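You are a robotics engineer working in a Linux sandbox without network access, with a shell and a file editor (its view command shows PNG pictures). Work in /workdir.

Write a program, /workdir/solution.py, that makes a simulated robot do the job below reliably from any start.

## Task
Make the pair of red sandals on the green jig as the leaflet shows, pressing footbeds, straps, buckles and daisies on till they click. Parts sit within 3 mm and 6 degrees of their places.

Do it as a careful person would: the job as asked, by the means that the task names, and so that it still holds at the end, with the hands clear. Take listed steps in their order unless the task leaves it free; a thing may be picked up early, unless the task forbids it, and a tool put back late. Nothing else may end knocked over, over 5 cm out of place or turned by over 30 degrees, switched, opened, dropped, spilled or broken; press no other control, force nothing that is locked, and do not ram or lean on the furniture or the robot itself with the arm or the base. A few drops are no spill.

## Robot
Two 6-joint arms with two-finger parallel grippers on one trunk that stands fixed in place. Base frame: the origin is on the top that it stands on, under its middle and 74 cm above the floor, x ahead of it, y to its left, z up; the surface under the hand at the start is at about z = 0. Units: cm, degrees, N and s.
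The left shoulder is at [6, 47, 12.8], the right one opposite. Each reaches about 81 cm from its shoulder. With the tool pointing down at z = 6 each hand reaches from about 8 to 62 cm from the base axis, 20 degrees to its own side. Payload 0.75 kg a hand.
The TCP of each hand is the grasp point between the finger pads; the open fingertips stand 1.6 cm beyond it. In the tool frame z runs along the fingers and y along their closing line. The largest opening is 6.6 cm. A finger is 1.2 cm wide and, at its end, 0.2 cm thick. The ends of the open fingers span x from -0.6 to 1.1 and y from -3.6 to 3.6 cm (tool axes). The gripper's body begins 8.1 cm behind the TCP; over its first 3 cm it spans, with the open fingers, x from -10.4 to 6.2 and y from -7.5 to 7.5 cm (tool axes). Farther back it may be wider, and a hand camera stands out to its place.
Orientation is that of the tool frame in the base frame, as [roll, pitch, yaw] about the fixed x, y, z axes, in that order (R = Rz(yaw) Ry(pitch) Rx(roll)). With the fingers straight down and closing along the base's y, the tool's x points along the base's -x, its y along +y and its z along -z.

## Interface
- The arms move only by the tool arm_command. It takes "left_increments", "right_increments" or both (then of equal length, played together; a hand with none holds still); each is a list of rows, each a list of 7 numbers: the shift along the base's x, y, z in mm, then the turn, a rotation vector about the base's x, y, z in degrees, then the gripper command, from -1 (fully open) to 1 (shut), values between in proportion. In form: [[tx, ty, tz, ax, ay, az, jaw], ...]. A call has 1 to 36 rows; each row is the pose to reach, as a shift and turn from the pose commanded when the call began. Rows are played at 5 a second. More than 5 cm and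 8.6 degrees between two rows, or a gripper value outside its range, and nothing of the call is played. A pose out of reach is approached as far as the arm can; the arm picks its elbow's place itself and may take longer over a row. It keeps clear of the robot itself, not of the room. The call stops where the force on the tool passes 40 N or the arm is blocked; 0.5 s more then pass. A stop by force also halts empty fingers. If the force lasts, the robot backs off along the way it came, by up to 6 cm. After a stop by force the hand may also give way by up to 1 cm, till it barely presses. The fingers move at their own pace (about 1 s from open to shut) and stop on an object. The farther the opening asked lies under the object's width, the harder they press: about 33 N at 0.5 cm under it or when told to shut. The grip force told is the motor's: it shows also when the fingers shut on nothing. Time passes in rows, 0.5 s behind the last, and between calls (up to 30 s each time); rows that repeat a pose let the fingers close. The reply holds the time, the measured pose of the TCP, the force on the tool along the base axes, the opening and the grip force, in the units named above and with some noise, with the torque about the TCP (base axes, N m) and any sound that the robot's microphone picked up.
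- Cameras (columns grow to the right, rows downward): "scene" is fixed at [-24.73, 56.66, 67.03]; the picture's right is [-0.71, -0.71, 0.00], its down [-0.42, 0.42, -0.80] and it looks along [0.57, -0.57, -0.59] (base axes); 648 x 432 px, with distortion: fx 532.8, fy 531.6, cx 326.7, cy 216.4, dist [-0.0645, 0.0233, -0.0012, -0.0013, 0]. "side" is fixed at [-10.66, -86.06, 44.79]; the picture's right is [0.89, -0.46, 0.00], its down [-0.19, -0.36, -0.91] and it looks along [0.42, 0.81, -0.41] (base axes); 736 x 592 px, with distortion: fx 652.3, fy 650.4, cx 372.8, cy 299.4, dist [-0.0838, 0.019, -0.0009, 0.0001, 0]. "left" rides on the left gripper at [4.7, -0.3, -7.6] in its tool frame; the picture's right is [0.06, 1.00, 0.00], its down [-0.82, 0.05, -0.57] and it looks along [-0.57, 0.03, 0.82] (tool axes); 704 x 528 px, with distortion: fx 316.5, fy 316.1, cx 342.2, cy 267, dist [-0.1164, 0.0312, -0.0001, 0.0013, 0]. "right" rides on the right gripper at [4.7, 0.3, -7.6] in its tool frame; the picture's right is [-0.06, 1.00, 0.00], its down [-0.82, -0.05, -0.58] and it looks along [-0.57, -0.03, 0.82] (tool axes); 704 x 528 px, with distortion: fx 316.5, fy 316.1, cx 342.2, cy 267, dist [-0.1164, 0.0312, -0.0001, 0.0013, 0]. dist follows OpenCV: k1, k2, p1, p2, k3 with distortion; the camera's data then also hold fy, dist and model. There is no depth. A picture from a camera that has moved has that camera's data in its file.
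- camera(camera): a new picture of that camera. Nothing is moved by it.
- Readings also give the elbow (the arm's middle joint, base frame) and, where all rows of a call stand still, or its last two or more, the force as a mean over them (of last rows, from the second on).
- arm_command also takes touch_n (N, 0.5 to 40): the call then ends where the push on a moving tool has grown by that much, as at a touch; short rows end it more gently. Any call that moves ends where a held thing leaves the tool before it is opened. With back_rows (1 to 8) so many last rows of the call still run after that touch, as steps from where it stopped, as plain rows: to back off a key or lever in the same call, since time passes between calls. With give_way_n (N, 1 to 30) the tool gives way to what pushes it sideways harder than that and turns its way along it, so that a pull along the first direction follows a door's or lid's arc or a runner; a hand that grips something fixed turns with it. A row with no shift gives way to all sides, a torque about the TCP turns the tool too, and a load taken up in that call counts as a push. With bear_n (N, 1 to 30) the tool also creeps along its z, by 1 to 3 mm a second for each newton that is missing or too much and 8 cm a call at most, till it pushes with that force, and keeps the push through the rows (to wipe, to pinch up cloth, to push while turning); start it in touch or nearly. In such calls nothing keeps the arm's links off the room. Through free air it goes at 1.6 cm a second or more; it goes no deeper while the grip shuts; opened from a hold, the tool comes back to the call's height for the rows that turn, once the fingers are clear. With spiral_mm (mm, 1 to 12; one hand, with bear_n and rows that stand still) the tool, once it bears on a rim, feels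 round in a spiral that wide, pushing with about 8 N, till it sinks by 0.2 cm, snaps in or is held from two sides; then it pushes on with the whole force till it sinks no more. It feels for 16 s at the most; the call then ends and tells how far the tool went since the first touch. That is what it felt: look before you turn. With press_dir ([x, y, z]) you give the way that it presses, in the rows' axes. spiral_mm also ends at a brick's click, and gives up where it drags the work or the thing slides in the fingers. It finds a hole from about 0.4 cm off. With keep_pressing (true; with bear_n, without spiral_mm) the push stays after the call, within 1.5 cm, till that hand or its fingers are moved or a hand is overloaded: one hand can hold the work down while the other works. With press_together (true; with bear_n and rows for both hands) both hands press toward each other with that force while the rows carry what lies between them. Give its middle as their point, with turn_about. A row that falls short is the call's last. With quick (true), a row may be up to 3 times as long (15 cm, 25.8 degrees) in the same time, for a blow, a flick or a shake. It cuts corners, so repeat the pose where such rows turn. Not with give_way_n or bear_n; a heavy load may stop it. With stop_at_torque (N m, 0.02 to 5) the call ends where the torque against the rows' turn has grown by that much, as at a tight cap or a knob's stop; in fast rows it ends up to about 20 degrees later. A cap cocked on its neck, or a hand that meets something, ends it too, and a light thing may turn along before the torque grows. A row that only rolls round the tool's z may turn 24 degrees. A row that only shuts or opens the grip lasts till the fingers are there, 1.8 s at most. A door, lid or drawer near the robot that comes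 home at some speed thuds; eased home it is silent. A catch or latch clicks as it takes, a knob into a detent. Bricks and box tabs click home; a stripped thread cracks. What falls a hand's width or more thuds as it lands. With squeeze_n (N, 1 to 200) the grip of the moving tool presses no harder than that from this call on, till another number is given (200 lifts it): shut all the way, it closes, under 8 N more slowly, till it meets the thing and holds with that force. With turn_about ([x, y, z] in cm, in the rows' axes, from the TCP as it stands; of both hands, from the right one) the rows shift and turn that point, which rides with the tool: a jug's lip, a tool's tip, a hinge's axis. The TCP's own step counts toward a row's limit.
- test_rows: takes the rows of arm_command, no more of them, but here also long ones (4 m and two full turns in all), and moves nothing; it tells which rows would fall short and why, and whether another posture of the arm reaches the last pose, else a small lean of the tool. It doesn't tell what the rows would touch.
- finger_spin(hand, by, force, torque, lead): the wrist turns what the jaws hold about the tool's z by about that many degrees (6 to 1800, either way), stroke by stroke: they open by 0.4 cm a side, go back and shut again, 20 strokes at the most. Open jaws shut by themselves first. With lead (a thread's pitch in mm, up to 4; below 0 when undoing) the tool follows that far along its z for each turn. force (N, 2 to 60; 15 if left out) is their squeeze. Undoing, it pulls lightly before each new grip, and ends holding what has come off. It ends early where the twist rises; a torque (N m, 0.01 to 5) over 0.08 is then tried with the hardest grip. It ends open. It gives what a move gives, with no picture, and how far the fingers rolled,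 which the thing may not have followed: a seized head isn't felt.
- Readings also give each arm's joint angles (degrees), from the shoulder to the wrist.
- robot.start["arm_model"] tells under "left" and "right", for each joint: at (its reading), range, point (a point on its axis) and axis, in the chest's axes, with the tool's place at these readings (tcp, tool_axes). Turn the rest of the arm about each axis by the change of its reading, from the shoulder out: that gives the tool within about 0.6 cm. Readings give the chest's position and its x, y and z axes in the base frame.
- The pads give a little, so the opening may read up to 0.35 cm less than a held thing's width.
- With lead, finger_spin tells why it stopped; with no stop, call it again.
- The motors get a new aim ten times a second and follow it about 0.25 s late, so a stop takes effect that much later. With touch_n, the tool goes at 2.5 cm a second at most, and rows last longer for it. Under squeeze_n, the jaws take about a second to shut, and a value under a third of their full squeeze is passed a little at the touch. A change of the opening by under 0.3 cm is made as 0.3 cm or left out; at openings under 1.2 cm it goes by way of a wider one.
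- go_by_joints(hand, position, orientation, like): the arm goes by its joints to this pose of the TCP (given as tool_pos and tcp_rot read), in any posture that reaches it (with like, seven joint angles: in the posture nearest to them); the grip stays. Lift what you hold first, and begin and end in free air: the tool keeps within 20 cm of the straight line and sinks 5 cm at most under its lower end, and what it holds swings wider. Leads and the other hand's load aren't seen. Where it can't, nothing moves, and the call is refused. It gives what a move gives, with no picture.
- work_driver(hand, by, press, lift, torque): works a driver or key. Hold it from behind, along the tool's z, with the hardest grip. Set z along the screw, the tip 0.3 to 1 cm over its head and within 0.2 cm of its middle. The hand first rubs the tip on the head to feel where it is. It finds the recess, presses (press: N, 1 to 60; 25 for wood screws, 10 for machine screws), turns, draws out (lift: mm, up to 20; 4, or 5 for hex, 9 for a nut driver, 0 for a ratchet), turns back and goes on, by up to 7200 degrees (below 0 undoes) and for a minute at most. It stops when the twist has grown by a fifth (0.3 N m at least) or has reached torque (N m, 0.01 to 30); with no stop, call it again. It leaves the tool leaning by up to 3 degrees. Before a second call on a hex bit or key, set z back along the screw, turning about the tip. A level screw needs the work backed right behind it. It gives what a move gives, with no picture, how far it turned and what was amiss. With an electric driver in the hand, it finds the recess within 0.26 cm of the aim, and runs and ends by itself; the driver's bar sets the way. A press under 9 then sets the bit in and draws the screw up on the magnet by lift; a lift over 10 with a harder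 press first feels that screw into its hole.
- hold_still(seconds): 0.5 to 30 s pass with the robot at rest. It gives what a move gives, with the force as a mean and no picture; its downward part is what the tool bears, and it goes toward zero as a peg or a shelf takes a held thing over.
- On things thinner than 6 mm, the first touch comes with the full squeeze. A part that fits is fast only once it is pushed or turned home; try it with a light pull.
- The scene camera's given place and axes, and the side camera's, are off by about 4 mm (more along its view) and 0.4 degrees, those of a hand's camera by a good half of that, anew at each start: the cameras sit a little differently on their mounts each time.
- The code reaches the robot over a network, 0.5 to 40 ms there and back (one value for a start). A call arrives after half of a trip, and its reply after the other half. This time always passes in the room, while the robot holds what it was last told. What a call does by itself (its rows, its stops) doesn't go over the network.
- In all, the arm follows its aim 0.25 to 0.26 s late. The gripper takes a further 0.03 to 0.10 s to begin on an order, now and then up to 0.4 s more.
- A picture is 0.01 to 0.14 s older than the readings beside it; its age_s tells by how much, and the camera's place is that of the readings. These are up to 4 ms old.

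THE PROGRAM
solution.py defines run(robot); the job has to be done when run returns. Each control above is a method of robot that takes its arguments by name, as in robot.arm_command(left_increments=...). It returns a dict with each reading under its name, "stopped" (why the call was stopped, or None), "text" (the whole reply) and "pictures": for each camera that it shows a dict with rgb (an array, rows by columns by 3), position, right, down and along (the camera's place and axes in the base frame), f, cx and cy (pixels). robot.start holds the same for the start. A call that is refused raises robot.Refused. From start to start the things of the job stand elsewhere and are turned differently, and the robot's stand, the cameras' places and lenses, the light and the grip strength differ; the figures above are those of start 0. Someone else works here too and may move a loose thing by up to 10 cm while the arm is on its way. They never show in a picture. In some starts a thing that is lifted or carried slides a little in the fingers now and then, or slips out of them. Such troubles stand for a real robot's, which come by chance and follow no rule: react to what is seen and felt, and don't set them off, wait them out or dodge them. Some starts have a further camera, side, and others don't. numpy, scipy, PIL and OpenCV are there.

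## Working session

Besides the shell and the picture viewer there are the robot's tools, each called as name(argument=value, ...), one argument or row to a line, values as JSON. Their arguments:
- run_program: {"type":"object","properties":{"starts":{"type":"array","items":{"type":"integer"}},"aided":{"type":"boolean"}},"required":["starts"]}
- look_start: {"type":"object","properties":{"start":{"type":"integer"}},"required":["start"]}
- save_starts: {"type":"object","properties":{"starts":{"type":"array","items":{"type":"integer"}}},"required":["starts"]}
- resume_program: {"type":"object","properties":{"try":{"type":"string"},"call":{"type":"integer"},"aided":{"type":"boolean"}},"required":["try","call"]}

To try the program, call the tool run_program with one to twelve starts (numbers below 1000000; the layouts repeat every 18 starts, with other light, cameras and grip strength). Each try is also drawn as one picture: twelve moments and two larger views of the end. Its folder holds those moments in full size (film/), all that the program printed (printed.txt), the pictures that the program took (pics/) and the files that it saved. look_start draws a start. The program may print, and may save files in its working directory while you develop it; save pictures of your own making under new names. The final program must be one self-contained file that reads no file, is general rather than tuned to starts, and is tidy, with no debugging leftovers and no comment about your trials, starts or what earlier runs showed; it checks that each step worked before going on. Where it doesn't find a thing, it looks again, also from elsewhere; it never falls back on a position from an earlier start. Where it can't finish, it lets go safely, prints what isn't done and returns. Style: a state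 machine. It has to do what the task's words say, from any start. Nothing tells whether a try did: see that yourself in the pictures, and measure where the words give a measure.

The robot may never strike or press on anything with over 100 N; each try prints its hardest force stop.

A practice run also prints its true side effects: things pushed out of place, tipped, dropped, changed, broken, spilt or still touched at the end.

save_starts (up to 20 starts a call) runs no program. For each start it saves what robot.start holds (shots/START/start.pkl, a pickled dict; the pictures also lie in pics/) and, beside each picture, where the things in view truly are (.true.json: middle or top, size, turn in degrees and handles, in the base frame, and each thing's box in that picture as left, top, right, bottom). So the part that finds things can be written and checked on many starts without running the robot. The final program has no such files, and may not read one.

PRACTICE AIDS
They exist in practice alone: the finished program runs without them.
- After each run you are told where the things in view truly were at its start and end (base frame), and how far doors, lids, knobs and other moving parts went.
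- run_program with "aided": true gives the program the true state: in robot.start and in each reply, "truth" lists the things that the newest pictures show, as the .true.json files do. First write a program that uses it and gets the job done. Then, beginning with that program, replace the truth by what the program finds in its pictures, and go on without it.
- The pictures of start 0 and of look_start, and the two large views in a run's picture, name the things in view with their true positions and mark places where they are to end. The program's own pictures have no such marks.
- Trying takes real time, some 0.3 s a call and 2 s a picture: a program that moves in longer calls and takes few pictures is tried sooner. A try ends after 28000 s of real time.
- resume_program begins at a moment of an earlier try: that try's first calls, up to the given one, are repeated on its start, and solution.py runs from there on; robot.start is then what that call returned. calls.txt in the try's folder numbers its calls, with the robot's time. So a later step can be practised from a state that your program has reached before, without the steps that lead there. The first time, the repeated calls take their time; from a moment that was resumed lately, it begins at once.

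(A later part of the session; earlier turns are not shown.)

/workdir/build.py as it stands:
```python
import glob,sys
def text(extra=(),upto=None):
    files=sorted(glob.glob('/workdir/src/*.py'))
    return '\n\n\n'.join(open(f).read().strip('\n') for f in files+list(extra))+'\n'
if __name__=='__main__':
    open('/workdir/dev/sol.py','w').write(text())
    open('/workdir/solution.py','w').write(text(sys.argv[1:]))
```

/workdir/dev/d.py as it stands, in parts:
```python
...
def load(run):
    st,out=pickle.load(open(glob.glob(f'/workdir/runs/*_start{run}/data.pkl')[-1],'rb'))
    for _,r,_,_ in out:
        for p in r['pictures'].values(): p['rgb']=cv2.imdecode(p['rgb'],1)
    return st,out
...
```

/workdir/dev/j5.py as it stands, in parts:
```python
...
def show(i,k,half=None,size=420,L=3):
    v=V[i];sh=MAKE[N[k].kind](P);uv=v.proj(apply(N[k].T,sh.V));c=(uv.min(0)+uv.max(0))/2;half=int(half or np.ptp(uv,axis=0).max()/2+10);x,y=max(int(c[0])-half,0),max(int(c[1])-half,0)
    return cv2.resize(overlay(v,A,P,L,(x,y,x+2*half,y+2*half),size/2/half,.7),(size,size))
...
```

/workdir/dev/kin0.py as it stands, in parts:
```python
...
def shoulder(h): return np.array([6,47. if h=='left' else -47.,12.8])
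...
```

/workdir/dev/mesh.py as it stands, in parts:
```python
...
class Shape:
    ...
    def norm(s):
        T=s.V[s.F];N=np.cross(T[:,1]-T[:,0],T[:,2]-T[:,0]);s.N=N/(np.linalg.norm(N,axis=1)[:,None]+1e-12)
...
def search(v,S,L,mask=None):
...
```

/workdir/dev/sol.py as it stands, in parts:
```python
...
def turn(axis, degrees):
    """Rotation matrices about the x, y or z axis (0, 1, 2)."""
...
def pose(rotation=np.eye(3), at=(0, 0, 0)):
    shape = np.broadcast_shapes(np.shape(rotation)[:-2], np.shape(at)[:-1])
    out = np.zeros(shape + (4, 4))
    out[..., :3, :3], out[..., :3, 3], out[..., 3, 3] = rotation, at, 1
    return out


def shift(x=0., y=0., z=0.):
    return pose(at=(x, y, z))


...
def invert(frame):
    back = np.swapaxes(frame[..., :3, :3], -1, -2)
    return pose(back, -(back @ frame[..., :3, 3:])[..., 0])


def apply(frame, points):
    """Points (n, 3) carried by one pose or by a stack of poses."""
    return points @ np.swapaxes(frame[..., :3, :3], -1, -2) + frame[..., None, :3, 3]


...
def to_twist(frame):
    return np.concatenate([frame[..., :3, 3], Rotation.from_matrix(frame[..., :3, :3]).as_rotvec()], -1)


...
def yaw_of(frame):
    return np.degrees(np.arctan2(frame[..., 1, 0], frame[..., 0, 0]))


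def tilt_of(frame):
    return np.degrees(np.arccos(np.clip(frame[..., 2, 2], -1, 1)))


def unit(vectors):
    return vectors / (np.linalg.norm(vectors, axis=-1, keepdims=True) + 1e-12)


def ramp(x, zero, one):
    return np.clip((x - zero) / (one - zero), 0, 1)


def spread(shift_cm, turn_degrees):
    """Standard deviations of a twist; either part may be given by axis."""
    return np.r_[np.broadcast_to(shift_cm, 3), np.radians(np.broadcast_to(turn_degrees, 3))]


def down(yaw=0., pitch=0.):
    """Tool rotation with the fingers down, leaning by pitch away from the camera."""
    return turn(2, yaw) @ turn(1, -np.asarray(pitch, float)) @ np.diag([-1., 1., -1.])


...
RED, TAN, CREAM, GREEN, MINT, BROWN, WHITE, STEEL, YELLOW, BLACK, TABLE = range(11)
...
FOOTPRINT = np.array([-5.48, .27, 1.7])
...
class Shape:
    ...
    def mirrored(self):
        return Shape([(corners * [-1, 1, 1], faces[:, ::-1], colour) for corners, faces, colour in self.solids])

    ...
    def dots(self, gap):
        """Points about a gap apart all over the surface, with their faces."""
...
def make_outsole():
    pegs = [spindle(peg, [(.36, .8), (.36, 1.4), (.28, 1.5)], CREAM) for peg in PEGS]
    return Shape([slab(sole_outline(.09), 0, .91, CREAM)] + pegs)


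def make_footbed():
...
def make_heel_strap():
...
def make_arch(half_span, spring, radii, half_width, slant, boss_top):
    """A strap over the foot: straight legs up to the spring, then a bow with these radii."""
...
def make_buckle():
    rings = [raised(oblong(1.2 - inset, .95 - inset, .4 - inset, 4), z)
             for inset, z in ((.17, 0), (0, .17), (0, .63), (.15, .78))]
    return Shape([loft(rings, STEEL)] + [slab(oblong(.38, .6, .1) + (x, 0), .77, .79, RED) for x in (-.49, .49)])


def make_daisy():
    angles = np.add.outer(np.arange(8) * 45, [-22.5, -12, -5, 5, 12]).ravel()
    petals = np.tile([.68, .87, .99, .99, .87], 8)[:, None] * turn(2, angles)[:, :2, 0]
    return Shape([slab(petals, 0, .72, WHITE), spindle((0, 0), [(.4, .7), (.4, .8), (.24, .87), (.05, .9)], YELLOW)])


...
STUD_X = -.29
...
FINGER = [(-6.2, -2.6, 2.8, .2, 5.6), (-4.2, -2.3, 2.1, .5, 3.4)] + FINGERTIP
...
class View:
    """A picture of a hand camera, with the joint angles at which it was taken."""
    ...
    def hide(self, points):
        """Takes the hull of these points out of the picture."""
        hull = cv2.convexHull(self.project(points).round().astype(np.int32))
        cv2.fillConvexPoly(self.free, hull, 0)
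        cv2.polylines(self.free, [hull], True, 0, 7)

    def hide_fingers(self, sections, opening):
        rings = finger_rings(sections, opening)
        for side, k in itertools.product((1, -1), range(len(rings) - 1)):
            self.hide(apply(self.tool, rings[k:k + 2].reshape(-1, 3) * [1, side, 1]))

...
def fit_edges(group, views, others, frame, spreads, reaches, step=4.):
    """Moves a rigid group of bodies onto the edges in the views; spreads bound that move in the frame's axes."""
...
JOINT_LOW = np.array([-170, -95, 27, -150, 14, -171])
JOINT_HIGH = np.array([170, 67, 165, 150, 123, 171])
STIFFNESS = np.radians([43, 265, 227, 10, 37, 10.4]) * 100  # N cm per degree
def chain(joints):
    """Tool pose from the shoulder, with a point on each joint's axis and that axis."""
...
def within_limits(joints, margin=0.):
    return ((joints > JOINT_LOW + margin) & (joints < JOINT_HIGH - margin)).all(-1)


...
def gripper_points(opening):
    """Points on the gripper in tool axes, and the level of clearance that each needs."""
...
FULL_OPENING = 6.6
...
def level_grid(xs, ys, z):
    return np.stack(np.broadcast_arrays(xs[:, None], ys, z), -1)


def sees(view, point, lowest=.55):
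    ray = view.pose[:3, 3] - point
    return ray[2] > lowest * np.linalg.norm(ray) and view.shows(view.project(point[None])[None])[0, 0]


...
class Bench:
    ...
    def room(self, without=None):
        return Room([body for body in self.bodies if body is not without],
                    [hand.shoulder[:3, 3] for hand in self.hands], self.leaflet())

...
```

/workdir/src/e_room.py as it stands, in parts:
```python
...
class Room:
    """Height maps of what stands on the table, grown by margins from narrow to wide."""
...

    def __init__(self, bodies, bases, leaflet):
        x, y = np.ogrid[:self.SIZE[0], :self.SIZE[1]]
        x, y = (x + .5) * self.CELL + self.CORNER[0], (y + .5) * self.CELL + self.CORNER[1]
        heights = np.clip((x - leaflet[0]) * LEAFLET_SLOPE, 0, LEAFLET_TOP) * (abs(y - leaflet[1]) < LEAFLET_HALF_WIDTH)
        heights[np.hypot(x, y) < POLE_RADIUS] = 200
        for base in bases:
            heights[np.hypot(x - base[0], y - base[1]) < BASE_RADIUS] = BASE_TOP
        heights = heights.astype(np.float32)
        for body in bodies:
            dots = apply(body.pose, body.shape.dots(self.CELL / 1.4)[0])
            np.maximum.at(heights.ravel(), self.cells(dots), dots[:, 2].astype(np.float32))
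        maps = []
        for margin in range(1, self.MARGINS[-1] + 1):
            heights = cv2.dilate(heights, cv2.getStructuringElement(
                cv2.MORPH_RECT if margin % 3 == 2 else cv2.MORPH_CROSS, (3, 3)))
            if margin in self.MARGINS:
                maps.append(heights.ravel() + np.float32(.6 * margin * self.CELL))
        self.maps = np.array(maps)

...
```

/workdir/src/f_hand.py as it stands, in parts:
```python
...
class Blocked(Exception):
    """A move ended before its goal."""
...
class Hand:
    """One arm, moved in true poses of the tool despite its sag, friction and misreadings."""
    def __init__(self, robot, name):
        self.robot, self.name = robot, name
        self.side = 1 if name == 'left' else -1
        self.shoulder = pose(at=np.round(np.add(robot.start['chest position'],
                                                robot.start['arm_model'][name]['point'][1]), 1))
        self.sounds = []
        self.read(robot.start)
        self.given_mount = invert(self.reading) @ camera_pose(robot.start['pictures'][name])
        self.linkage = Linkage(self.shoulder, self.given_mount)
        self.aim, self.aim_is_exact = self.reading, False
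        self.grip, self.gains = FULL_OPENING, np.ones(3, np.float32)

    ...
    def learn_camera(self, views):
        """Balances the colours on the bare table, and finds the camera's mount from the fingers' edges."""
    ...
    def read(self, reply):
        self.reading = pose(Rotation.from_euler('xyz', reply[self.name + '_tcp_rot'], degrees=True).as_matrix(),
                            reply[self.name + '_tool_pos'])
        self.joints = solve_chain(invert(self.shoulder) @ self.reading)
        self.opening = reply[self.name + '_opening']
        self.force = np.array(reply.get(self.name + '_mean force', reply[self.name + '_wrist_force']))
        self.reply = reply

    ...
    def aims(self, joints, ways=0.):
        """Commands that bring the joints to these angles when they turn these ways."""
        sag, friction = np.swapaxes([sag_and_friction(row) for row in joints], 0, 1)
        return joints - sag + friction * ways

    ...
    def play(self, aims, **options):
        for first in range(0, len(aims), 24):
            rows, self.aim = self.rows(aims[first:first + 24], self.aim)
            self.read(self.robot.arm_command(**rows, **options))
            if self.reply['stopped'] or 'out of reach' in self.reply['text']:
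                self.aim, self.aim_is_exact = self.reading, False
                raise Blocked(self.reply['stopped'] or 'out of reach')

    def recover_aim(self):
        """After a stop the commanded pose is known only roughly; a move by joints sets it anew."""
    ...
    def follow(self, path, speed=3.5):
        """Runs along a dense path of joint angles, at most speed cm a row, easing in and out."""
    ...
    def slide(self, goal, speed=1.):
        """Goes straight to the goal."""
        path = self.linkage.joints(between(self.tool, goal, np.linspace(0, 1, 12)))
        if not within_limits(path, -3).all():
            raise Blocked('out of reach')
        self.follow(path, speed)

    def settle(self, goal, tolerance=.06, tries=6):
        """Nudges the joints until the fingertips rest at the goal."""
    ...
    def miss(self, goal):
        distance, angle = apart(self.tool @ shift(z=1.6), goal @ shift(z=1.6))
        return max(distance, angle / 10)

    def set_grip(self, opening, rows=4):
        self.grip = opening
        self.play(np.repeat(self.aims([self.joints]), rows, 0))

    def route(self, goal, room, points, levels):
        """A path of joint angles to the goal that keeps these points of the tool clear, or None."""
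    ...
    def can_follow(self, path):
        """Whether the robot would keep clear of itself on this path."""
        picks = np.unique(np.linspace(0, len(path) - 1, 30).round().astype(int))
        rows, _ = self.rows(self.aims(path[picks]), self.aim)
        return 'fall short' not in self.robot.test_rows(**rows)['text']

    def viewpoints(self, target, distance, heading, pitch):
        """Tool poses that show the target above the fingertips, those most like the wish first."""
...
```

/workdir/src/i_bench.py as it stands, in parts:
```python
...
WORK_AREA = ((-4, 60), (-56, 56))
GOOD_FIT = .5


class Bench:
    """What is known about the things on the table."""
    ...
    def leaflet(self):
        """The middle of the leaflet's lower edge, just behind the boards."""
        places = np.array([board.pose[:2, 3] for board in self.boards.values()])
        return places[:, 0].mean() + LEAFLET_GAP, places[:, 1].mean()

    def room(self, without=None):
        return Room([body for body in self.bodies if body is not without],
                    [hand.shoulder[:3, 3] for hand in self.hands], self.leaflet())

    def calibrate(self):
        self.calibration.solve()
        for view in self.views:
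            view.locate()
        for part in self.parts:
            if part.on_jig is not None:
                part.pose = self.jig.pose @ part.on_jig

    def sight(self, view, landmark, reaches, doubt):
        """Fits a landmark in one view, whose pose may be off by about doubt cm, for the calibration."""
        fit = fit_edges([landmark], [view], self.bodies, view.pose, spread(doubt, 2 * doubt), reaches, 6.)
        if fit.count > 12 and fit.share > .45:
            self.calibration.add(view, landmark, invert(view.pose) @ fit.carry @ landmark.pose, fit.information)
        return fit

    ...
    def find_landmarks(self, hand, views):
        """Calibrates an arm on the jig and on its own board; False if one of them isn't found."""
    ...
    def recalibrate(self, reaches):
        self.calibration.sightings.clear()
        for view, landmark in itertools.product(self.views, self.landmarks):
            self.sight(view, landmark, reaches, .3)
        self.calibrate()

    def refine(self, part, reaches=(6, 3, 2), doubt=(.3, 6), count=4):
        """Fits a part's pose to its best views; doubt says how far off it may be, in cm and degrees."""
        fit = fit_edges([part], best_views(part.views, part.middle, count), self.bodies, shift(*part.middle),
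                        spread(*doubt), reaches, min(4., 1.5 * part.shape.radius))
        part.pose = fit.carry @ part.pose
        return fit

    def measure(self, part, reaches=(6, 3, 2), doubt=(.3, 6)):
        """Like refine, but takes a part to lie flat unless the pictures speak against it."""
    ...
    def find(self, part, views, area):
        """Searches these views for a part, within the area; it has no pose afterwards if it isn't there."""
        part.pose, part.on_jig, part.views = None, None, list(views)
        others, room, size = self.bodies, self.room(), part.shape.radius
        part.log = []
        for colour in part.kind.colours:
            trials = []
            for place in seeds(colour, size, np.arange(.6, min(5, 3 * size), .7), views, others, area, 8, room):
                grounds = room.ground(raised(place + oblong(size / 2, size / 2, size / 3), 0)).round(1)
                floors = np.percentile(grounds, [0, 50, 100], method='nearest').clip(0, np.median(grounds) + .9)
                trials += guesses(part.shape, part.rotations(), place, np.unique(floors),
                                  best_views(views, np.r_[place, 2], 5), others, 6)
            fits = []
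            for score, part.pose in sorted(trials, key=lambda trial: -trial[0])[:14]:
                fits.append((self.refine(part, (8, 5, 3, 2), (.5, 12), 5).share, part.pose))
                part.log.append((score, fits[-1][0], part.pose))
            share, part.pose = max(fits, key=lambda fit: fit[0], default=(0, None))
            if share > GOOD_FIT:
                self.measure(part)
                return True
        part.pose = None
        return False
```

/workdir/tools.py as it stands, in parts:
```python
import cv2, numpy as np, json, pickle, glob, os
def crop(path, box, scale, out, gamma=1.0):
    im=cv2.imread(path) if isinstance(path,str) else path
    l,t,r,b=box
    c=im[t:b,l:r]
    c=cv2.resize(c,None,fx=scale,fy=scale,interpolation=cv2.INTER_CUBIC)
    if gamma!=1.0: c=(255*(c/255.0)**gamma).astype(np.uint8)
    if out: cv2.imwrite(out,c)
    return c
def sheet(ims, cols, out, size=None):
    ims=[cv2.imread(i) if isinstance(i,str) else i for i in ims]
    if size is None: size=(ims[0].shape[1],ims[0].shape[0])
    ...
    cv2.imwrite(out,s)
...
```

View /workdir/start0/pics/000_scene.png

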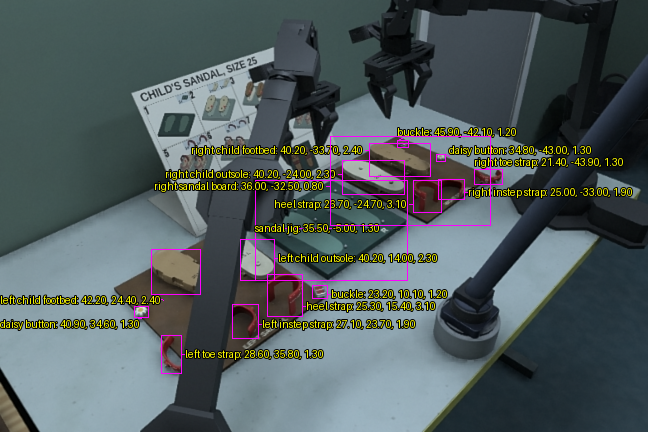

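```bash
cd /workdir && cat > src/h_parts.py <<'EOF'
# ---------------------------------------------------------------- parts

PAD_MIDDLE, TIP = .3, 1.6  # x and z of the fingertips' middle in the tool's axes
LEANS = np.arange(-172.5, 181, 7.5)


@dataclass
class Pinch:
    """A place where a left part can be taken, from any side round the closing line."""
    point: tuple
    yaw: float  # of the closing line, from x
    width: float
    depth: float  # of the fingertips beyond the point
    most_lean: float
    cost: float = 0.
    funnel: float = 0.  # how much the way in and out bends towards the part's z


@dataclass
class Grasp:
    tool: np.ndarray  # in the part's axes
    way_out: np.ndarray  # in the tool's axes
    width: float
    cost: float

    @property
    def gap(self):
        return min(round(self.width + 1.3, 1), FULL_OPENING)


@dataclass(eq=False)
class Kind:
    name: str
    shape: Shape
    colours: tuple  # what to look for
    seat: tuple  # its place on the left footprint
    folds: int  # how many turns about z look the same
    leans: list  # turns about x and y in which it may be found
    pinches: list
    lead_in: float  # how far above its seat it first meets the sandal


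UPRIGHT, FLAT = [(0, 0)], [(0, 0), (90, 0), (-90, 0), (112, 0), (-112, 0)]
TUMBLED = [(0, 0), (90, 0), (-90, 0), (0, 90), (0, -90), (180, 0)]
KINDS = [
    Kind('outsole', make_outsole(), (CREAM,), (0, 0, 0), 1, UPRIGHT,
         [Pinch((-.08, -2.4, .6), 1.5, 5.3, .32, 38)], .8),
    Kind('footbed', make_footbed(), (TAN,), (0, 0, .91), 1, UPRIGHT,
         [Pinch((-.08, -2.75, 1.1), 1.5, 5., .6, 38)], .6),
    Kind('heel strap', make_heel_strap(), (RED,), (0, -6.12, 1.76), 1, TUMBLED,
         [Pinch((0, 1.4, 3.5), 0, 5.2, .7, 180)], .9),
    Kind('instep strap', make_arch(2.535, 1.3, [2.62, 2.92, 3.24, 3.22, 2.95, 2.82, 2.75, 2.68, 2.58], 1.1, .21, 4.83),
         (RED,), (-.1, -.5, 1.76), 1, FLAT,
         [Pinch((0, 0, 1.7), 0, 5.4, .45, 180, 0, .8), Pinch((STUD_X, 0, 4.2), 90, 2.2, .9, 30, 3)], .9),
    Kind('toe strap', make_arch(3.02, 1.2, [3.06, 3.02, 2.69, 2.34, 2.14, 2.15, 2.32, 2.63, 2.96], .8, .25, 3.81),
         (RED,), (.04, 3.63, 1.76), 1, FLAT,
         [Pinch((0, 0, 1.6), 0, 6.4, .25, 180, 5, .8), Pinch((0, 0, 3.3), 90, 1.6, .9, 30)], .9),
    Kind('buckle', make_buckle(), (RED, STEEL), (-.39, -.5, 6.6), 2,
         [(0, 0), (30, 0), (0, 30), (22, 22), (22, -22), (90, 0), (0, 90), (180, 0)],
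         [Pinch((0, 0, .4), 90, 1.9, .15, 180), Pinch((0, 0, .4), 0, 2.4, .15, 180, .5)], .5),
    Kind('daisy', make_daisy(), (YELLOW, WHITE), (-.25, 3.63, 5.57), 8, [(0, 0), (35, 0), (60, 0), (90, 0), (180, 0)],
         [Pinch((0, 0, .38), yaw, 1.9, .13, 180) for yaw in (22.5, 67.5, 112.5, 157.5)], .5),
]


class Part(Body):
    def __init__(self, kind, side):
        super().__init__(kind.shape if side > 0 else kind.shape.mirrored(), None)
        self.kind, self.side = kind, side
        self.name = ('left ' if side > 0 else 'right ') + kind.name
        self.seat = shift(*np.multiply(kind.seat, (side, 1, 1)))
        self.views = []  # the pictures taken since it last moved
        self.on_jig = None  # its pose on the jig, once it is seated

    def rotations(self):
        """The ways it may lie, for a search."""
        leans = np.array([turn(0, x) @ turn(1, y) for x, y in self.kind.leans])
        return (turn(2, np.arange(0, 360, 12))[:, None] @ leans).reshape(-1, 3, 3)

    def grasps(self):
        out = []
        for pinch, flip in itertools.product(self.kind.pinches, (-90, 90)):
            for lean in LEANS[abs(LEANS) <= pinch.most_lean]:
                depth = pinch.depth - .25 * abs(np.sin(np.radians(2 * lean))) * (pinch.depth < .35)
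                tool = (pose(down(self.side * pinch.yaw + flip, lean), np.multiply(pinch.point, (self.side, 1, 1)))
                        @ shift(-PAD_MIDDLE, 0, depth - TIP))
                out.append(Grasp(tool, unit(pinch.funnel * tool[2, :3] - (0, 0, 1)), pinch.width, pinch.cost))
        return out
EOF
cat > src/j_plan.py <<'EOF'
# ---------------------------------------------------------------- planning

STAND_OFF = 4.5
STEP_COST = 8.


@dataclass
class Step:
    """One carry of a part: to its seat, or to a place from which it can be taken better."""
    hand: Hand
    grasp: Grasp
    goal: np.ndarray
    seats: bool


def backed_off(tool, grasp, distance):
    return tool @ shift(*distance * grasp.way_out)


def posture_cost(hand, tools):
    """How awkward tool poses are for an arm; infinite where it can't take them."""
    joints = hand.linkage.joints(tools)
    slack = np.minimum(joints - JOINT_LOW, JOINT_HIGH - joints)
    from_base = np.linalg.norm(tools[..., :2, 3] - hand.shoulder[:2, 3], axis=-1)
    cost = (4 * (ramp(slack, 25, 0) ** 2 * (1, 1, 1, 1, 1, .3)).sum(-1) + 4 * ramp(from_base, 22, 12)
            + (np.degrees(np.arccos(np.clip(-tools[..., 2, 2], -1, 1))) / 28) ** 2)
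    return np.where(within_limits(joints, 2), cost, np.inf)


def grasp_costs(hands, grasps, poses, room):
    """Cost of each hand and grasp for taking or leaving a part at each of the poses."""
    costs = np.full((len(poses), len(hands), len(grasps)), np.inf)
    for g, grasp in enumerate(grasps):
        tools = poses @ grasp.tool
        which = np.flatnonzero(tools[:, 2, 2] < -.45)
        postures = np.transpose([np.max([posture_cost(hand, at) for at in (
            tools[which], backed_off(tools[which], grasp, STAND_OFF), shift(z=STAND_OFF) @ tools[which])], 0)
            for hand in hands])
        reached = np.isfinite(postures).any(1)
        which, postures = which[reached], postures[reached]
        roominess = np.full(len(which), 3)
        for distance in (0, 1.2, 3):
            free = roominess > 0
            roominess[free] = np.minimum(roominess[free], room.roominess(
                backed_off(tools[which[free]], grasp, distance), *gripper_points(grasp.gap)))
        costs[which, :, g] = postures + grasp.cost / 2 + np.array([np.inf, 4, 1, 0])[roominess, None]
    return costs


def free_spots(part, room, hands):
    """Roomy level places for setting a part down: some near each arm and some between them."""
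    grid = level_grid(np.arange(8, 50, 1.), np.arange(-45, 46, 1.), 0)
    ground = room.ground(grid)
    size = 2 * int(part.shape.radius + 1.2) + 1
    level = (ndimage.maximum_filter(ground, size) - ndimage.minimum_filter(ground, size) < .05) & (ground < 1.2)
    space = ndimage.distance_transform_edt(ground < 2)
    grid[..., 2] = ground
    spots = []
    for wish in [(14, 0)] + [hand.shoulder[:2, 3] + (x, -hand.side * y) for hand in hands
                             for x, y in ((8, 28), (28, 14))]:
        merit = np.where(level, 3 * np.minimum(space, 9) - np.linalg.norm(grid[..., :2] - wish, axis=-1), -np.inf)
        if np.isfinite(merit.max()):
            spots.append(grid[np.unravel_index(merit.argmax(), merit.shape)].copy())
            level &= np.linalg.norm(grid[..., :2] - spots[-1][:2], axis=-1) > 4
    return spots


def resting_poses(part, spots):
    """The part at each spot, turned all ways, on each side on which it rests safely."""
    leans = [turn(0, x) @ turn(1, y) for x, y in part.kind.leans if x % 90 == y % 90 == 0]
    rotations = (turn(2, np.arange(0, 360, 20))[:, None] @ leans).reshape(-1, 3, 3)
    heights = -((part.shape.corners - part.shape.middle) @ rotations[:, 2].T).min(0)
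    return np.vstack([pose(rotations, spot + np.outer(heights, (0, 0, 1))) @ shift(*-part.shape.middle)
                      for spot in spots])


def plan(part, seat, hands, room, is_possible):
    """The first step of the cheapest way to the seat, or None."""
    grasps = part.grasps()
    seats = seat @ pose(turn(2, np.arange(part.kind.folds) * 360 / part.kind.folds))
    poses = np.vstack([part.pose[None], seats])
    costs = grasp_costs(hands, grasps, poses, room)
    costs[1:] += [(1 + grasp.tool[2, 2]) * 25 + grasp.cost for grasp in grasps]
    for _ in range(40):
        direct = (costs[0] + costs[1:1 + len(seats)].min(0)).min()
        if direct > STEP_COST + 4 and len(poses) == 1 + len(seats):
            rests = resting_poses(part, free_spots(part, room, hands))
            poses, costs = np.vstack([poses, rests]), np.vstack([costs, grasp_costs(hands, grasps, rests, room)])
        to_go = np.full(len(poses), np.inf)
        for _ in range(5):
            to_go[0], to_go[1:1 + len(seats)] = np.inf, 0
            onward = costs + to_go[:, None, None]
            to_go = (costs + onward.min(0)).min((1, 2)) + STEP_COST
        totals = costs[0] + onward.min(0)
        if not np.isfinite(totals.min()):
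            return None
        h, g = np.unravel_index(totals.argmin(), totals.shape)
        goal = onward[:, h, g].argmin()
        barred = [k for k in (0, goal) if not is_possible(hands[h], poses[k] @ grasps[g].tool, grasps[g])]
        if not barred:
            return Step(hands[h], grasps[g], poses[goal], goal <= len(seats))
        costs[barred, h, g] = np.inf
    return None
EOF
python build.py && cat > dev/p1.py <<'EOF'
from d import *
import f2
for n in [int(a) for a in sys.argv[1:]] or f2.RUNS:
    b=pickle.load(open(f'/workdir/tmp/b{n}.pkl','rb'));old=b.parts;b.parts=[Part(k,s) for k in KINDS for s in(1,-1)]
    for p,o in zip(b.parts,old): p.pose=o.pose
    line=[];t=time.time()
    for p in b.parts:
        seat=b.jig.pose@shift(*FOOTPRINT*(p.side,1,1))@p.seat;s=''
        if p.pose is not None:
          for k in range(5):
            st=plan(p,seat,b.hands,b.room(p),lambda *a:True)
            if st is None: s+=' NONE';break
            tl=lambda T:round(180-tilt_of(T@st.grasp.tool))
            s+=f' {st.hand.name[0]}w{st.grasp.width}:{tl(p.pose)}>{tl(st.goal)}'+('' if st.seats else '@%d,%d'%tuple(st.goal[:2,3]));p.pose=st.goal
            if st.seats: break
        p.pose=seat;line.append(p.name[0]+p.kind.name[:3]+s)
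    print(n,round(time.time()-t),' | '.join(line))
EOF
cd dev && python p1.py
```

```text
126 10 lout lw5.3:10>0 | rout rw5.3:0>0 | lfoo lw5.0:0>0 | rfoo rw5.0:0>0 | lhee lw5.2:0>0 | rhee rw5.2:0>0 | lins lw5.4:38>52@14,19 lw5.4:0>0 | rins rw5.4:30>60@14,-19 rw5.4:0>0 | ltoe lw6.4:9>15@11,18 lw6.4:45>45@30,29 lw1.6:8>8 | rtoe rw6.4:26>30@29,-30 rw6.4:45>45@30,-33 rw1.6:0>0 | lbuc lw1.9:7>8 | rbuc rw2.4:37>52@33,-33 rw2.4:60>30 | ldai lw1.9:7>8 | rdai rw1.9:7>8
127 7 lout lw5.3:0>0 | rout rw5.3:0>0 | lfoo lw5.0:0>0 | rfoo rw5.0:6>0 | lhee lw5.2:0>0 | rhee rw5.2:0>0 | lins lw5.4:0>0@11,18 lw5.4:38>52@14,19 lw5.4:0>0 | rins rw5.4:0>0 | ltoe lw6.4:38>52@14,19 lw1.6:0>0 | rtoe rw6.4:15>15@12,-17 rw6.4:45>45@29,-33 rw1.6:0>0 | lbuc lw1.9:0>0 | rbuc | ldai lw1.9:7>8 | rdai rw1.9:0>0
128 8 lout lw5.3:0>0 | rout rw5.3:0>0 | lfoo lw5.0:0>0 | rfoo rw5.0:0>0 | lhee lw5.2:0>0 | rhee rw5.2:0>0 | lins lw5.4:45>45@25,31 lw5.4:0>0 | rins rw5.4:37>52@11,-19 rw5.4:0>0 | ltoe lw6.4:11>8@9,17 lw6.4:45>45@25,31 lw1.6:0>0 | rtoe rw6.4:38>52@11,-19 rw1.6:8>8 | lbuc lw2.4:8>8 | rbuc rw1.9:27>8 | ldai lw1.9:0>0 | rdai rw1.9:0>0
132 7 lout lw5.3:0>0 | rout rw5.3:0>0 | lfoo lw5.0:0>0 | rfoo rw5.0:0>0 | lhee lw5.2:0>0 | rhee rw5.2:0>0 | lins lw5.4:30>60@14,19 lw5.4:0>0 | rins rw5.4:0>0@11,-17 rw5.4:38>52@14,-19 rw5.4:0>0 | ltoe lw1.6:8>8 | rtoe NONE | lbuc lw1.9:7>8 | rbuc rw1.9:0>0 | ldai lw1.9:30>15 | rdai rw1.9:0>0
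133 5 lout lw5.3:0>0 | rout rw5.3:0>0 | lfoo lw5.0:0>0 | rfoo rw5.0:0>0 | lhee lw5.2:0>0 | rhee rw5.2:11>0 | lins lw5.4:30>60@30,24 lw5.4:0>0 | rins rw5.4:0>0 | ltoe lw6.4:11>0@11,18 lw6.4:45>45@30,33 lw1.6:0>0 | rtoe rw6.4:38>52@14,-19 rw1.6:0>0 | lbuc lw1.9:0>0 | rbuc rw1.9:0>0 | ldai lw1.9:26>8 | rdai
135 5 lout lw5.3:0>0 | rout rw5.3:0>0 | lfoo lw5.0:0>0 | rfoo rw5.0:0>0 | lhee lw5.2:0>0 | rhee rw5.2:0>0 | lins lw5.4:0>0 | rins rw5.4:0>0 | ltoe lw6.4:34>60@12,19 lw1.6:8>8 | rtoe rw6.4:10>22@34,-43 rw6.4:52>38@12,-19 rw1.6:8>8 | lbuc lw1.9:8>8 | rbuc rw1.9:0>0 | ldai lw1.9:0>0 | rdai rw1.9:7>8
137 5 lout lw5.3:0>0 | rout rw5.3:0>0 | lfoo lw5.0:0>0 | rfoo rw5.0:0>0 | lhee lw5.2:0>0 | rhee rw5.2:0>0 | lins lw5.4:0>0 | rins rw5.4:0>0@9,-17 rw5.4:45>45@25,-29 rw5.4:0>0 | ltoe lw6.4:38>52@11,19 lw1.6:0>0 | rtoe rw6.4:38>52@12,-19 rw1.6:8>8 | lbuc lw1.9:28>8 | rbuc rw2.4:10>30 | ldai lw1.9:0>0 | rdai rw1.9:30>30
138 5 lout lw5.3:15>15 | rout rw5.3:0>0 | lfoo lw5.0:15>15 | rfoo rw5.0:0>0 | lhee lw5.2:13>15 | rhee rw5.2:0>0 | lins lw5.4:23>22 | rins rw5.4:0>0 | ltoe lw6.4:38>52@14,0 rw1.6:0>0 | rtoe rw6.4:45>45@29,-33 rw1.6:0>0 | lbuc lw2.4:23>22 | rbuc rw1.9:0>0 | ldai lw1.9:30>30 | rdai rw1.9:23>22
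139 6 lout lw5.3:0>0 | rout rw5.3:0>0 | lfoo lw5.0:1>0 | rfoo rw5.0:0>0 | lhee lw5.2:0>0 | rhee rw5.2:0>0 | lins lw5.4:0>0 | rins rw5.4:0>0 | ltoe lw6.4:38>52@12,19 lw1.6:0>0 | rtoe rw6.4:12>15@9,-17 rw6.4:45>45@25,-32 rw1.6:8>8 | lbuc lw1.9:7>8 | rbuc rw1.9:0>0 | ldai lw1.9:15>15 | rdai rw1.9:0>0
```

```bash
cd /workdir && python - <<'EOF'
import re
s=open('src/f_hand.py').read()
s=s.replace("        self.sounds = []\n","")
s=s.replace('''    def set_grip(self''','''    def push(self, contact, forces):
        """Presses straight down with these forces, a row each, where the tool meets something at contact."""
        joints = self.linkage.joints(contact)
        tool, points, axes = chain(joints)
        give = np.cross(axes, tool[:3, 3] + TIP * tool[:3, 2] - points)[:, 2] / -STIFFNESS
        ways = np.sign(give) * ramp(abs(give), 0, .01)
        self.play(self.aims([joints], ways * np.sign(forces)[:, None]) + np.outer(forces, give))

    def set_grip(self''')
open('src/f_hand.py','w').write(s)
s=open('src/i_bench.py').read()
s=s.replace("        part.log = []\n","").replace("                part.log.append((score, fits[-1][0], part.pose))\n","")
s=s.replace('''    def sight(self''','''    def sandal(self, side):
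        return [part for part in self.parts if part.side == side and part.on_jig is not None]

    def seat_of(self, part):
        below = [other for other in self.sandal(part.side) if other is not part]
        if below:
            return below[0].pose @ part.seat
        return self.jig.pose @ shift(*FOOTPRINT * (part.side, 1, 1))

    def lift(self, part):
        """The part leaves its place, so the pictures so far no longer show it."""
        for view in self.views:
            if sees(view, part.middle, 0):
                view.hide(apply(part.pose, part.shape.corners))
        part.views, part.on_jig = [], None

    def sight(self''')
open('src/i_bench.py','w').write(s)
EOF
cat > src/k_job.py <<'EOF'
# ---------------------------------------------------------------- the job

# Where a hand looks first: x, y to its own side, distance, heading to its own side, pitch.
SURVEY = [(32, 0, 30, -55, 0), (32, 3, 28, 0, -10), (22, 6, 25, -100, 0), (28, 20, 30, -130, 0),
          (14, 26, 30, -110, -10), (8, 26, 30, -60, -15), (24, 32, 26, -80, -10), (24, 40, 30, 0, -20),
          (38, 38, 30, 35, -15), (42, 36, 26, -60, -5), (44, 22, 30, -10, -5), (28, 22, 25, 20, -5)]
IN_HAND = spread((.3, .06, .3), (2, 6, 2))


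class Job:
    def __init__(self, robot):
        self.hands = [Hand(robot, name) for name in ('left', 'right')]
        self.bench = Bench(self.hands)
        self.part = self.step = self.hand = self.in_hand = None
        self.state = 'survey'

    def run(self):
        while self.state:
            self.state = getattr(self, self.state)()

    # moves

    def travel(self, goals):
        """Takes the working hand to the first of these poses that it can reach."""
        points, levels = gripper_points(round(self.hand.opening, 1))
        if self.in_hand is not None:
            load = apply(self.in_hand, self.part.shape.dots(.5)[0])
            points, levels = np.vstack([points, load]), np.r_[levels, np.zeros(len(load), int)]
        room = self.bench.room(self.part if self.in_hand is not None else None)
        for goal in goals[:40]:
            path = self.hand.route(goal, room, points, levels)
            if path is not None:
                return self.hand.follow(path)
        raise Blocked('no free way')

    def take_turn(self, hand):
        """Parks the other arm and makes this one the working hand."""
        if self.hand not in (hand, None):
            self.travel([pose(down(), (31, 45 * self.hand.side, 20))])
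        self.hand = hand

    def look(self):
        view = self.hand.view()
        view.hide_fingers(FINGER, self.hand.opening)
        if self.in_hand is not None:
            self.part.pose = view.tool @ self.in_hand
        for landmark in self.bench.landmarks:
            self.bench.sight(view, landmark, (8, 4, 2), .3)
        self.bench.views.append(view)
        self.bench.calibrate()
        if self.in_hand is not None:
            self.part.pose = view.tool @ self.in_hand
        return view

    def measure_in_hand(self, view):
        fit = fit_edges([self.part], [view], self.bench.bodies, view.tool, IN_HAND, (14, 9, 5, 3, 2))
        self.part.pose = fit.carry @ self.part.pose
        self.in_hand = invert(view.tool) @ self.part.pose
        return fit

    def measure_sandal(self, view):
        sandal = self.bench.sandal(self.part.side)
        if sandal:
            fit = fit_edges(sandal, [view], self.bench.bodies, sandal[0].pose, spread((.2, .2, .03), (.1, .1, 1.5)),
                            (8, 5, 3, 2))
            for part in sandal:
                part.pose = fit.carry @ part.pose
                part.on_jig = invert(self.bench.jig.pose) @ part.pose
            return fit

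    def is_possible(self, hand, tool, grasp):
        return hand.can_follow(hand.linkage.joints(np.array([backed_off(tool, grasp, STAND_OFF), tool])))

    # states

    def survey(self):
        for hand in self.hands:
            hand.recover_aim()
        self.hand = self.hands[1]
        for hand in self.hands:
            self.take_turn(hand)
            views = []
            for x, y, distance, heading, pitch in SURVEY:
                self.travel(hand.viewpoints(np.array([x, y * hand.side, 1]), distance, heading * hand.side, pitch))
                views.append(hand.view())
            hand.learn_camera(views)
            hand.survey = views
        for hand in self.hands:
            self.bench.views += hand.survey
            self.bench.find_landmarks(hand, hand.survey)
        self.bench.recalibrate((10, 6, 3))
        self.bench.recalibrate((4, 2))
        middle = self.bench.leaflet()[1]
        for part in self.bench.parts:
            self.bench.find(part, self.hands[part.side < 0].survey,
                            (WORK_AREA[0], sorted((middle + 8 * part.side, 56 * part.side))))
        return 'choose'

    def choose(self):
        self.part = next((part for part in self.bench.parts if part.on_jig is None), None)
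        return 'plan' if self.part else None

    def plan(self):
        self.step = plan(self.part, self.bench.seat_of(self.part), self.hands, self.bench.room(self.part),
                         self.is_possible)
        return 'approach'

    def approach(self):
        hand, grasp, part = self.step.hand, self.step.grasp, self.part
        self.take_turn(hand)
        hand.grip = grasp.gap
        self.travel([backed_off(part.pose @ grasp.tool, grasp, STAND_OFF)])
        part.views.append(self.look())
        self.bench.measure(part)
        return 'pick'

    def pick(self):
        hand, grasp, part = self.step.hand, self.step.grasp, self.part
        hand.slide(backed_off(part.pose @ grasp.tool, grasp, 2))
        hand.settle(backed_off(part.pose @ grasp.tool, grasp, 2), .12)
        hand.slide(part.pose @ grasp.tool, .4)
        hand.settle(part.pose @ grasp.tool, .1)
        self.in_hand = invert(hand.tool) @ part.pose
        hand.set_grip(0, 7)
        self.bench.lift(part)
        hand.slide(shift(z=STAND_OFF) @ hand.tool, .8)
        self.measure_in_hand(self.look())
        return 'seat' if self.step.seats else 'set_down'

    def set_down(self):
        hand, grasp, part = self.step.hand, self.step.grasp, self.part
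        self.travel([shift(z=STAND_OFF) @ self.step.goal @ invert(self.in_hand)])
        self.measure_in_hand(self.look())
        goal = self.step.goal @ invert(self.in_hand)
        hand.slide(shift(z=.8) @ goal)
        hand.slide(goal, .25)
        hand.settle(goal, .08)
        self.release()
        part.views = [self.look()]
        self.bench.measure(part, (12, 8, 4, 2))
        return 'plan'

    def release(self):
        hand, grasp = self.step.hand, self.step.grasp
        self.part.pose, self.in_hand = hand.tool @ self.in_hand, None
        hand.set_grip(grasp.gap)
        hand.slide(backed_off(hand.tool, grasp, STAND_OFF), .7)

    def seat(self):
        hand, part = self.step.hand, self.part
        fold = pose(turn(2, 360 / part.kind.folds * round(
            yaw_of(invert(self.bench.seat_of(part)) @ self.step.goal) * part.kind.folds / 360)))

        def above(height):
            return shift(z=height) @ self.bench.seat_of(part) @ fold @ invert(self.in_hand)
        hover = part.kind.lead_in + .35
        self.travel([above(STAND_OFF)])
        for _ in range(2):
            view = self.look()
            self.measure_sandal(view)
            self.measure_in_hand(view)
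            hand.slide(above(hover), .7)
            hand.settle(above(hover))
        hand.slide(above(0), .2)
        self.press_held(above(0))
        self.release()
        part.views = [self.look()]
        self.bench.refine(part)
        self.seated_at = invert(self.bench.seat_of(part) @ fold) @ part.pose
        if self.bench.sandal(part.side):
            part.pose = self.bench.seat_of(part) @ fold
        part.on_jig = invert(self.bench.jig.pose) @ part.pose
        return 'choose'

    def press_held(self, contact):
        self.hand.push(contact, np.r_[np.linspace(0, 20, 8), 20, 20, 10, 0])


def run(robot):
    Job(robot).run()
EOF
python - <<'EOF'
s=open('/workdir/src/i_bench.py').read()
s=s.replace('''    def room(self, without=None):
''','''    def room(self, without=None):
        if len(self.landmarks) < 3:
            return Room([], [hand.shoulder[:3, 3] for hand in self.hands], (44, 0), UNSEEN_HEIGHT)
''').replace("GOOD_FIT = .5\n","GOOD_FIT = .5\nUNSEEN_HEIGHT = 7\n")
open('/workdir/src/i_bench.py','w').write(s)
s=open('/workdir/src/e_room.py').read()
s=s.replace("bases, leaflet):","bases, leaflet, floor=0):").replace("heights = heights.astype(np.float32)","heights = np.maximum(heights, floor).astype(np.float32)")
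open('/workdir/src/e_room.py','w').write(s)
EOF
cat > dev/hook.py <<'EOF'
# development only: logging, checkpoints
import pickle,time,os,glob,re,json,resource
np.set_printoptions(precision=2,suppress=True,linewidth=200)
CFG=json.load(open('/workdir/dev/cfg.json'))
LOG=open('log.txt','w')
def log(*a): print(*a,file=LOG,flush=True)
def tw(T): t=to_twist(T);return np.r_[t[:3],np.degrees(t[3:])].round(2)
class Spy:
    def __init__(s,r,n=0): s.r=r;s.start=r.start;s.Refused=r.Refused;s.n=n;s.truth={};s.t=0;s.seen=[]
    def __getattr__(s,k):
        if k in('r','__getstate__','__setstate__'): raise AttributeError(k)
        f=getattr(s.r,k)
        def g(**kw):
            r=f(**kw);s.n+=1;s.t=r.get('t',s.t)
            if r.get('truth') and k=='camera': s.seen=r['truth']
            if k in('arm_command','hold_still'):
                extra=[l for l in r['text'].split('\n') if not re.match(r'(t|left_.*|right_.*|chest.*):',l) and l.strip()]
                keys=[q for q in r if not re.match(r'(t$|left_|right_|chest|text|stopped|pictures|truth|taken)',q)]
                if r['stopped'] or keys or extra: log('   >>',s.n,r['stopped'],{q:r[q] for q in keys},' / '.join(extra)[:CFG.get('textlen',200)])
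            return r
        return g
def unpack(v):
    if 'png' in v: v['image']=cv2.imdecode(v.pop('png'),1);v['free']=cv2.imdecode(v['free'],0)
    return v
def vstate(s):
    if not hasattr(s,'_png'): s._png=cv2.imencode('.jpg',s.image,[cv2.IMWRITE_JPEG_QUALITY,98,cv2.IMWRITE_JPEG_SAMPLING_FACTOR,cv2.IMWRITE_JPEG_SAMPLING_FACTOR_444])[1]
    d={k:v for k,v in s.__dict__.items() if k not in('image','_png')};d['png']=s._png;d['free']=cv2.imencode('.png',s.free)[1];return d
View.__getstate__=vstate;View.__setstate__=lambda s,d:s.__dict__.update(unpack(d))
class Pk(pickle.Pickler):
    def persistent_id(s,o):
        if isinstance(o,Spy): return 'robot'
        if isinstance(o,Kind): return 'kind:'+o.name
        if isinstance(o,type) and o.__name__ in globals() and globals()[o.__name__] is o and o.__module__ not in('builtins','numpy'): return 'cls:'+o.__name__
def unpickle(path,robot=None):
    class Up(pickle.Unpickler):
        def persistent_load(s,i):
            return robot if i=='robot' else globals()[i[4:]] if i[:4]=='cls:' else [k for k in KINDS if k.name==i[5:]][0]
    j=Up(open(path,'rb')).load()
    for p in j.bench.parts:
        q=Part(p.kind,p.side);p.shape,p.seat=q.shape,q.seat
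    return j
def truth_of(spy,part):
    c=[t for t in spy.seen if part.kind.name in t['name'] and 'centre' in t]
    if not c or part.pose is None: return ''
    t=min(c,key=lambda t:np.linalg.norm(part.middle-t['centre']));return f"true {t['centre']} y{t['yaw']} t{t['tilt']} me {part.middle} y{yaw_of(part.pose):.0f} t{tilt_of(part.pose):.0f}"
def wrap(cls,name,show):
    f=getattr(cls,name)
    def g(s,*a,**k):
        r=f(s,*a,**k);m=show(s,r,*a,**k)
        if m is not None: log('  ',name,m)
        return r
    setattr(cls,name,g)
def run(robot):
    spy=Spy(robot,CFG.get('call',0))
    job=unpickle(glob.glob(f"/workdir/runs/{CFG['from']}*/ck{CFG['call']}.pkl")[0],spy) if CFG.get('from') else Job(spy)
    job.spy=spy
    if CFG.get('patch'): exec(open(CFG['patch']).read(),globals())
    def traced(name):
        f=getattr(Job,name)
        def g(s):
            if name in CFG.get('ck',[]):
                for h in s.hands: h.reply={k:v for k,v in h.reply.items() if k!='pictures'}
                Pk(open(f'ck{spy.n}.pkl','wb')).dump(s)
            if name=='plan' and CFG.get('until') and s.part.name==CFG['until']: return None
            log(f'[{spy.n} t{spy.t:.0f} cpu{time.process_time():.0f}]',name,s.part.name if s.part else '')
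            return f(s)
        setattr(Job,name,g)
    for name in CFG['states']: traced(name)
    try: job.run()
    except BaseException:
        import traceback;log(traceback.format_exc()[-900:]);Pk(open('ckcrash.pkl','wb')).dump(job)
    log('end',spy.n,spy.t,'cpu',round(time.process_time()),'MB',resource.getrusage(0).ru_maxrss//1024)
EOF
cat > dev/patch1.py <<'EOF'
wrap(Job,'measure_in_hand',lambda s,r,v:f"{r.share:.2f}/{r.count} off {tw(s.in_hand@s.step.grasp.tool)} open {s.hand.opening}")
wrap(Job,'measure_sandal',lambda s,r,v:r and f"{r.share:.2f}/{r.count} {tw(shift(*-FOOTPRINT*(s.part.side,1,1))@s.bench.sandal(s.part.side)[0].on_jig)}")
wrap(Hand,'settle',lambda s,r,g,*a:f"{s.miss(g):.2f}")
wrap(Bench,'measure',lambda s,r,p,*a:None if not p.views or len(s.views)<25 else f"{r.share:.2f} "+truth_of(s.hands[0].robot,p))
wrap(Job,'seat',lambda s,r:f"seated {tw(s.seated_at)} "+truth_of(s.spy,s.part))
wrap(Job,'plan',lambda s,r:s.step and f"{s.step.hand.name} w{s.step.grasp.width} tilt {180-tilt_of(s.part.pose@s.step.grasp.tool):.0f}>{180-tilt_of(s.step.goal@s.step.grasp.tool):.0f} {s.step.seats or s.step.goal[:3,3]}")
def press_held(s,contact):
    h=s.hand;e=lambda:tw(invert(contact@s.in_hand)@h.tool@s.in_hand)
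    log('   touch',e(),h.force)
    f0=0
    for f in ((4,) if s.part.kind.name=='outsole' else (4,10,16,22,28)):
        h.push(contact,np.r_[np.linspace(f0,f,3),f,f]);f0=f;log('   push',f,e(),h.force)
    h.push(contact,np.r_[f/2,0,0,0])
Job.press_held=press_held
EOF
echo '{"states":["survey","plan","approach","pick","seat","set_down"],"ck":["plan","seat"],"patch":"/workdir/dev/patch1.py","until":"left instep strap"}' > dev/cfg.json
python build.py dev/hook.py; (for i in $(seq 60); do sleep 5; ps -eo rss,pcpu,cmd --sort=-rss | head -4 | cut -c1-120; done > tmp/ps.txt 2>&1 &) ; echo ok
```

```text
ok
```

run_program(
  starts=[139],
  aided=true,
)

```text
start 139: the program ran to its end; ended at 250 s after 195 calls; force stops 1, the hardest at 44 N; side effects: sd outsole l is still touched; sd footbed l is still touched; picture: runs/012_start139/film.png
truly, at the start (base frame, cm): sandal jig middle [30.4, 5.0, 1.3], turned -90.0 degrees; left child outsole middle [35.2, 24.0, 2.3], turned -90.0 degrees; right child outsole middle [35.2, -16.2, 2.3], turned -91.0 degrees; left child footbed middle [35.2, 33.7, 2.4], turned -90.0 degrees; heel strap middle [20.8, 21.9, 3.1], turned 13.0 degrees; left instep strap middle [21.5, 32.5, 3.4], turned -90.0 degrees; buckle middle [25.0, 44.9, 1.2], turned -152.0 degrees; left toe strap middle [42.0, 40.0, 1.6], turned 178.0 degrees; daisy button middle [17.3, 42.9, 1.3], turned -165.0 degrees; right child footbed middle [35.1, -25.9, 2.4], turned -91.0 degrees; heel strap middle [20.9, -13.6, 3.1], turned 114.0 degrees; right instep strap middle [21.4, -24.5, 3.4], turned -91.0 degrees; buckle middle [40.0, -35.2, 1.2], turned -74.0 degrees; right toe strap middle [16.3, -26.7, 1.4], turned -97.0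 degrees; daisy button middle [32.9, -34.4, 1.3], turned 51.0 degrees; left sandal board middle [31.0, 32.5, 0.8], turned -90.0 degrees
truly, at the end (base frame, cm): sandal jig middle [30.4, 5.0, 1.3], turned -90.0 degrees; left child outsole middle [30.9, 10.6, 2.5], turned -91.0 degrees; right child outsole middle [30.7, -0.4, 2.6], turned -90.0 degrees; left child footbed middle [30.9, 10.6, 3.7], turned -91.0 degrees; heel strap middle [20.8, 22.0, 3.1], turned 13.0 degrees; left instep strap middle [21.5, 32.5, 3.4], turned -90.0 degrees; buckle middle [25.0, 44.9, 1.2], turned -152.0 degrees; left toe strap middle [42.0, 40.0, 1.6], turned 178.0 degrees; right child footbed middle [35.1, -25.9, 2.4], turned -91.0 degrees; heel strap middle [20.9, -13.6, 3.1], turned 114.0 degrees; right instep strap middle [21.4, -24.5, 3.4], turned -91.0 degrees; buckle middle [40.0, -35.2, 1.2], turned -74.0 degrees; right toe strap middle [16.3, -26.7, 1.4], turned -97.0 degrees; daisy button middle [32.9, -34.4, 1.3], turned 51.0 degrees; left sandal board middle [31.0, 32.5, 0.8], turned -90.0 degrees; sandal leaflet middle [56.5, 5.0, 13.3], turned -90.0 degrees
```

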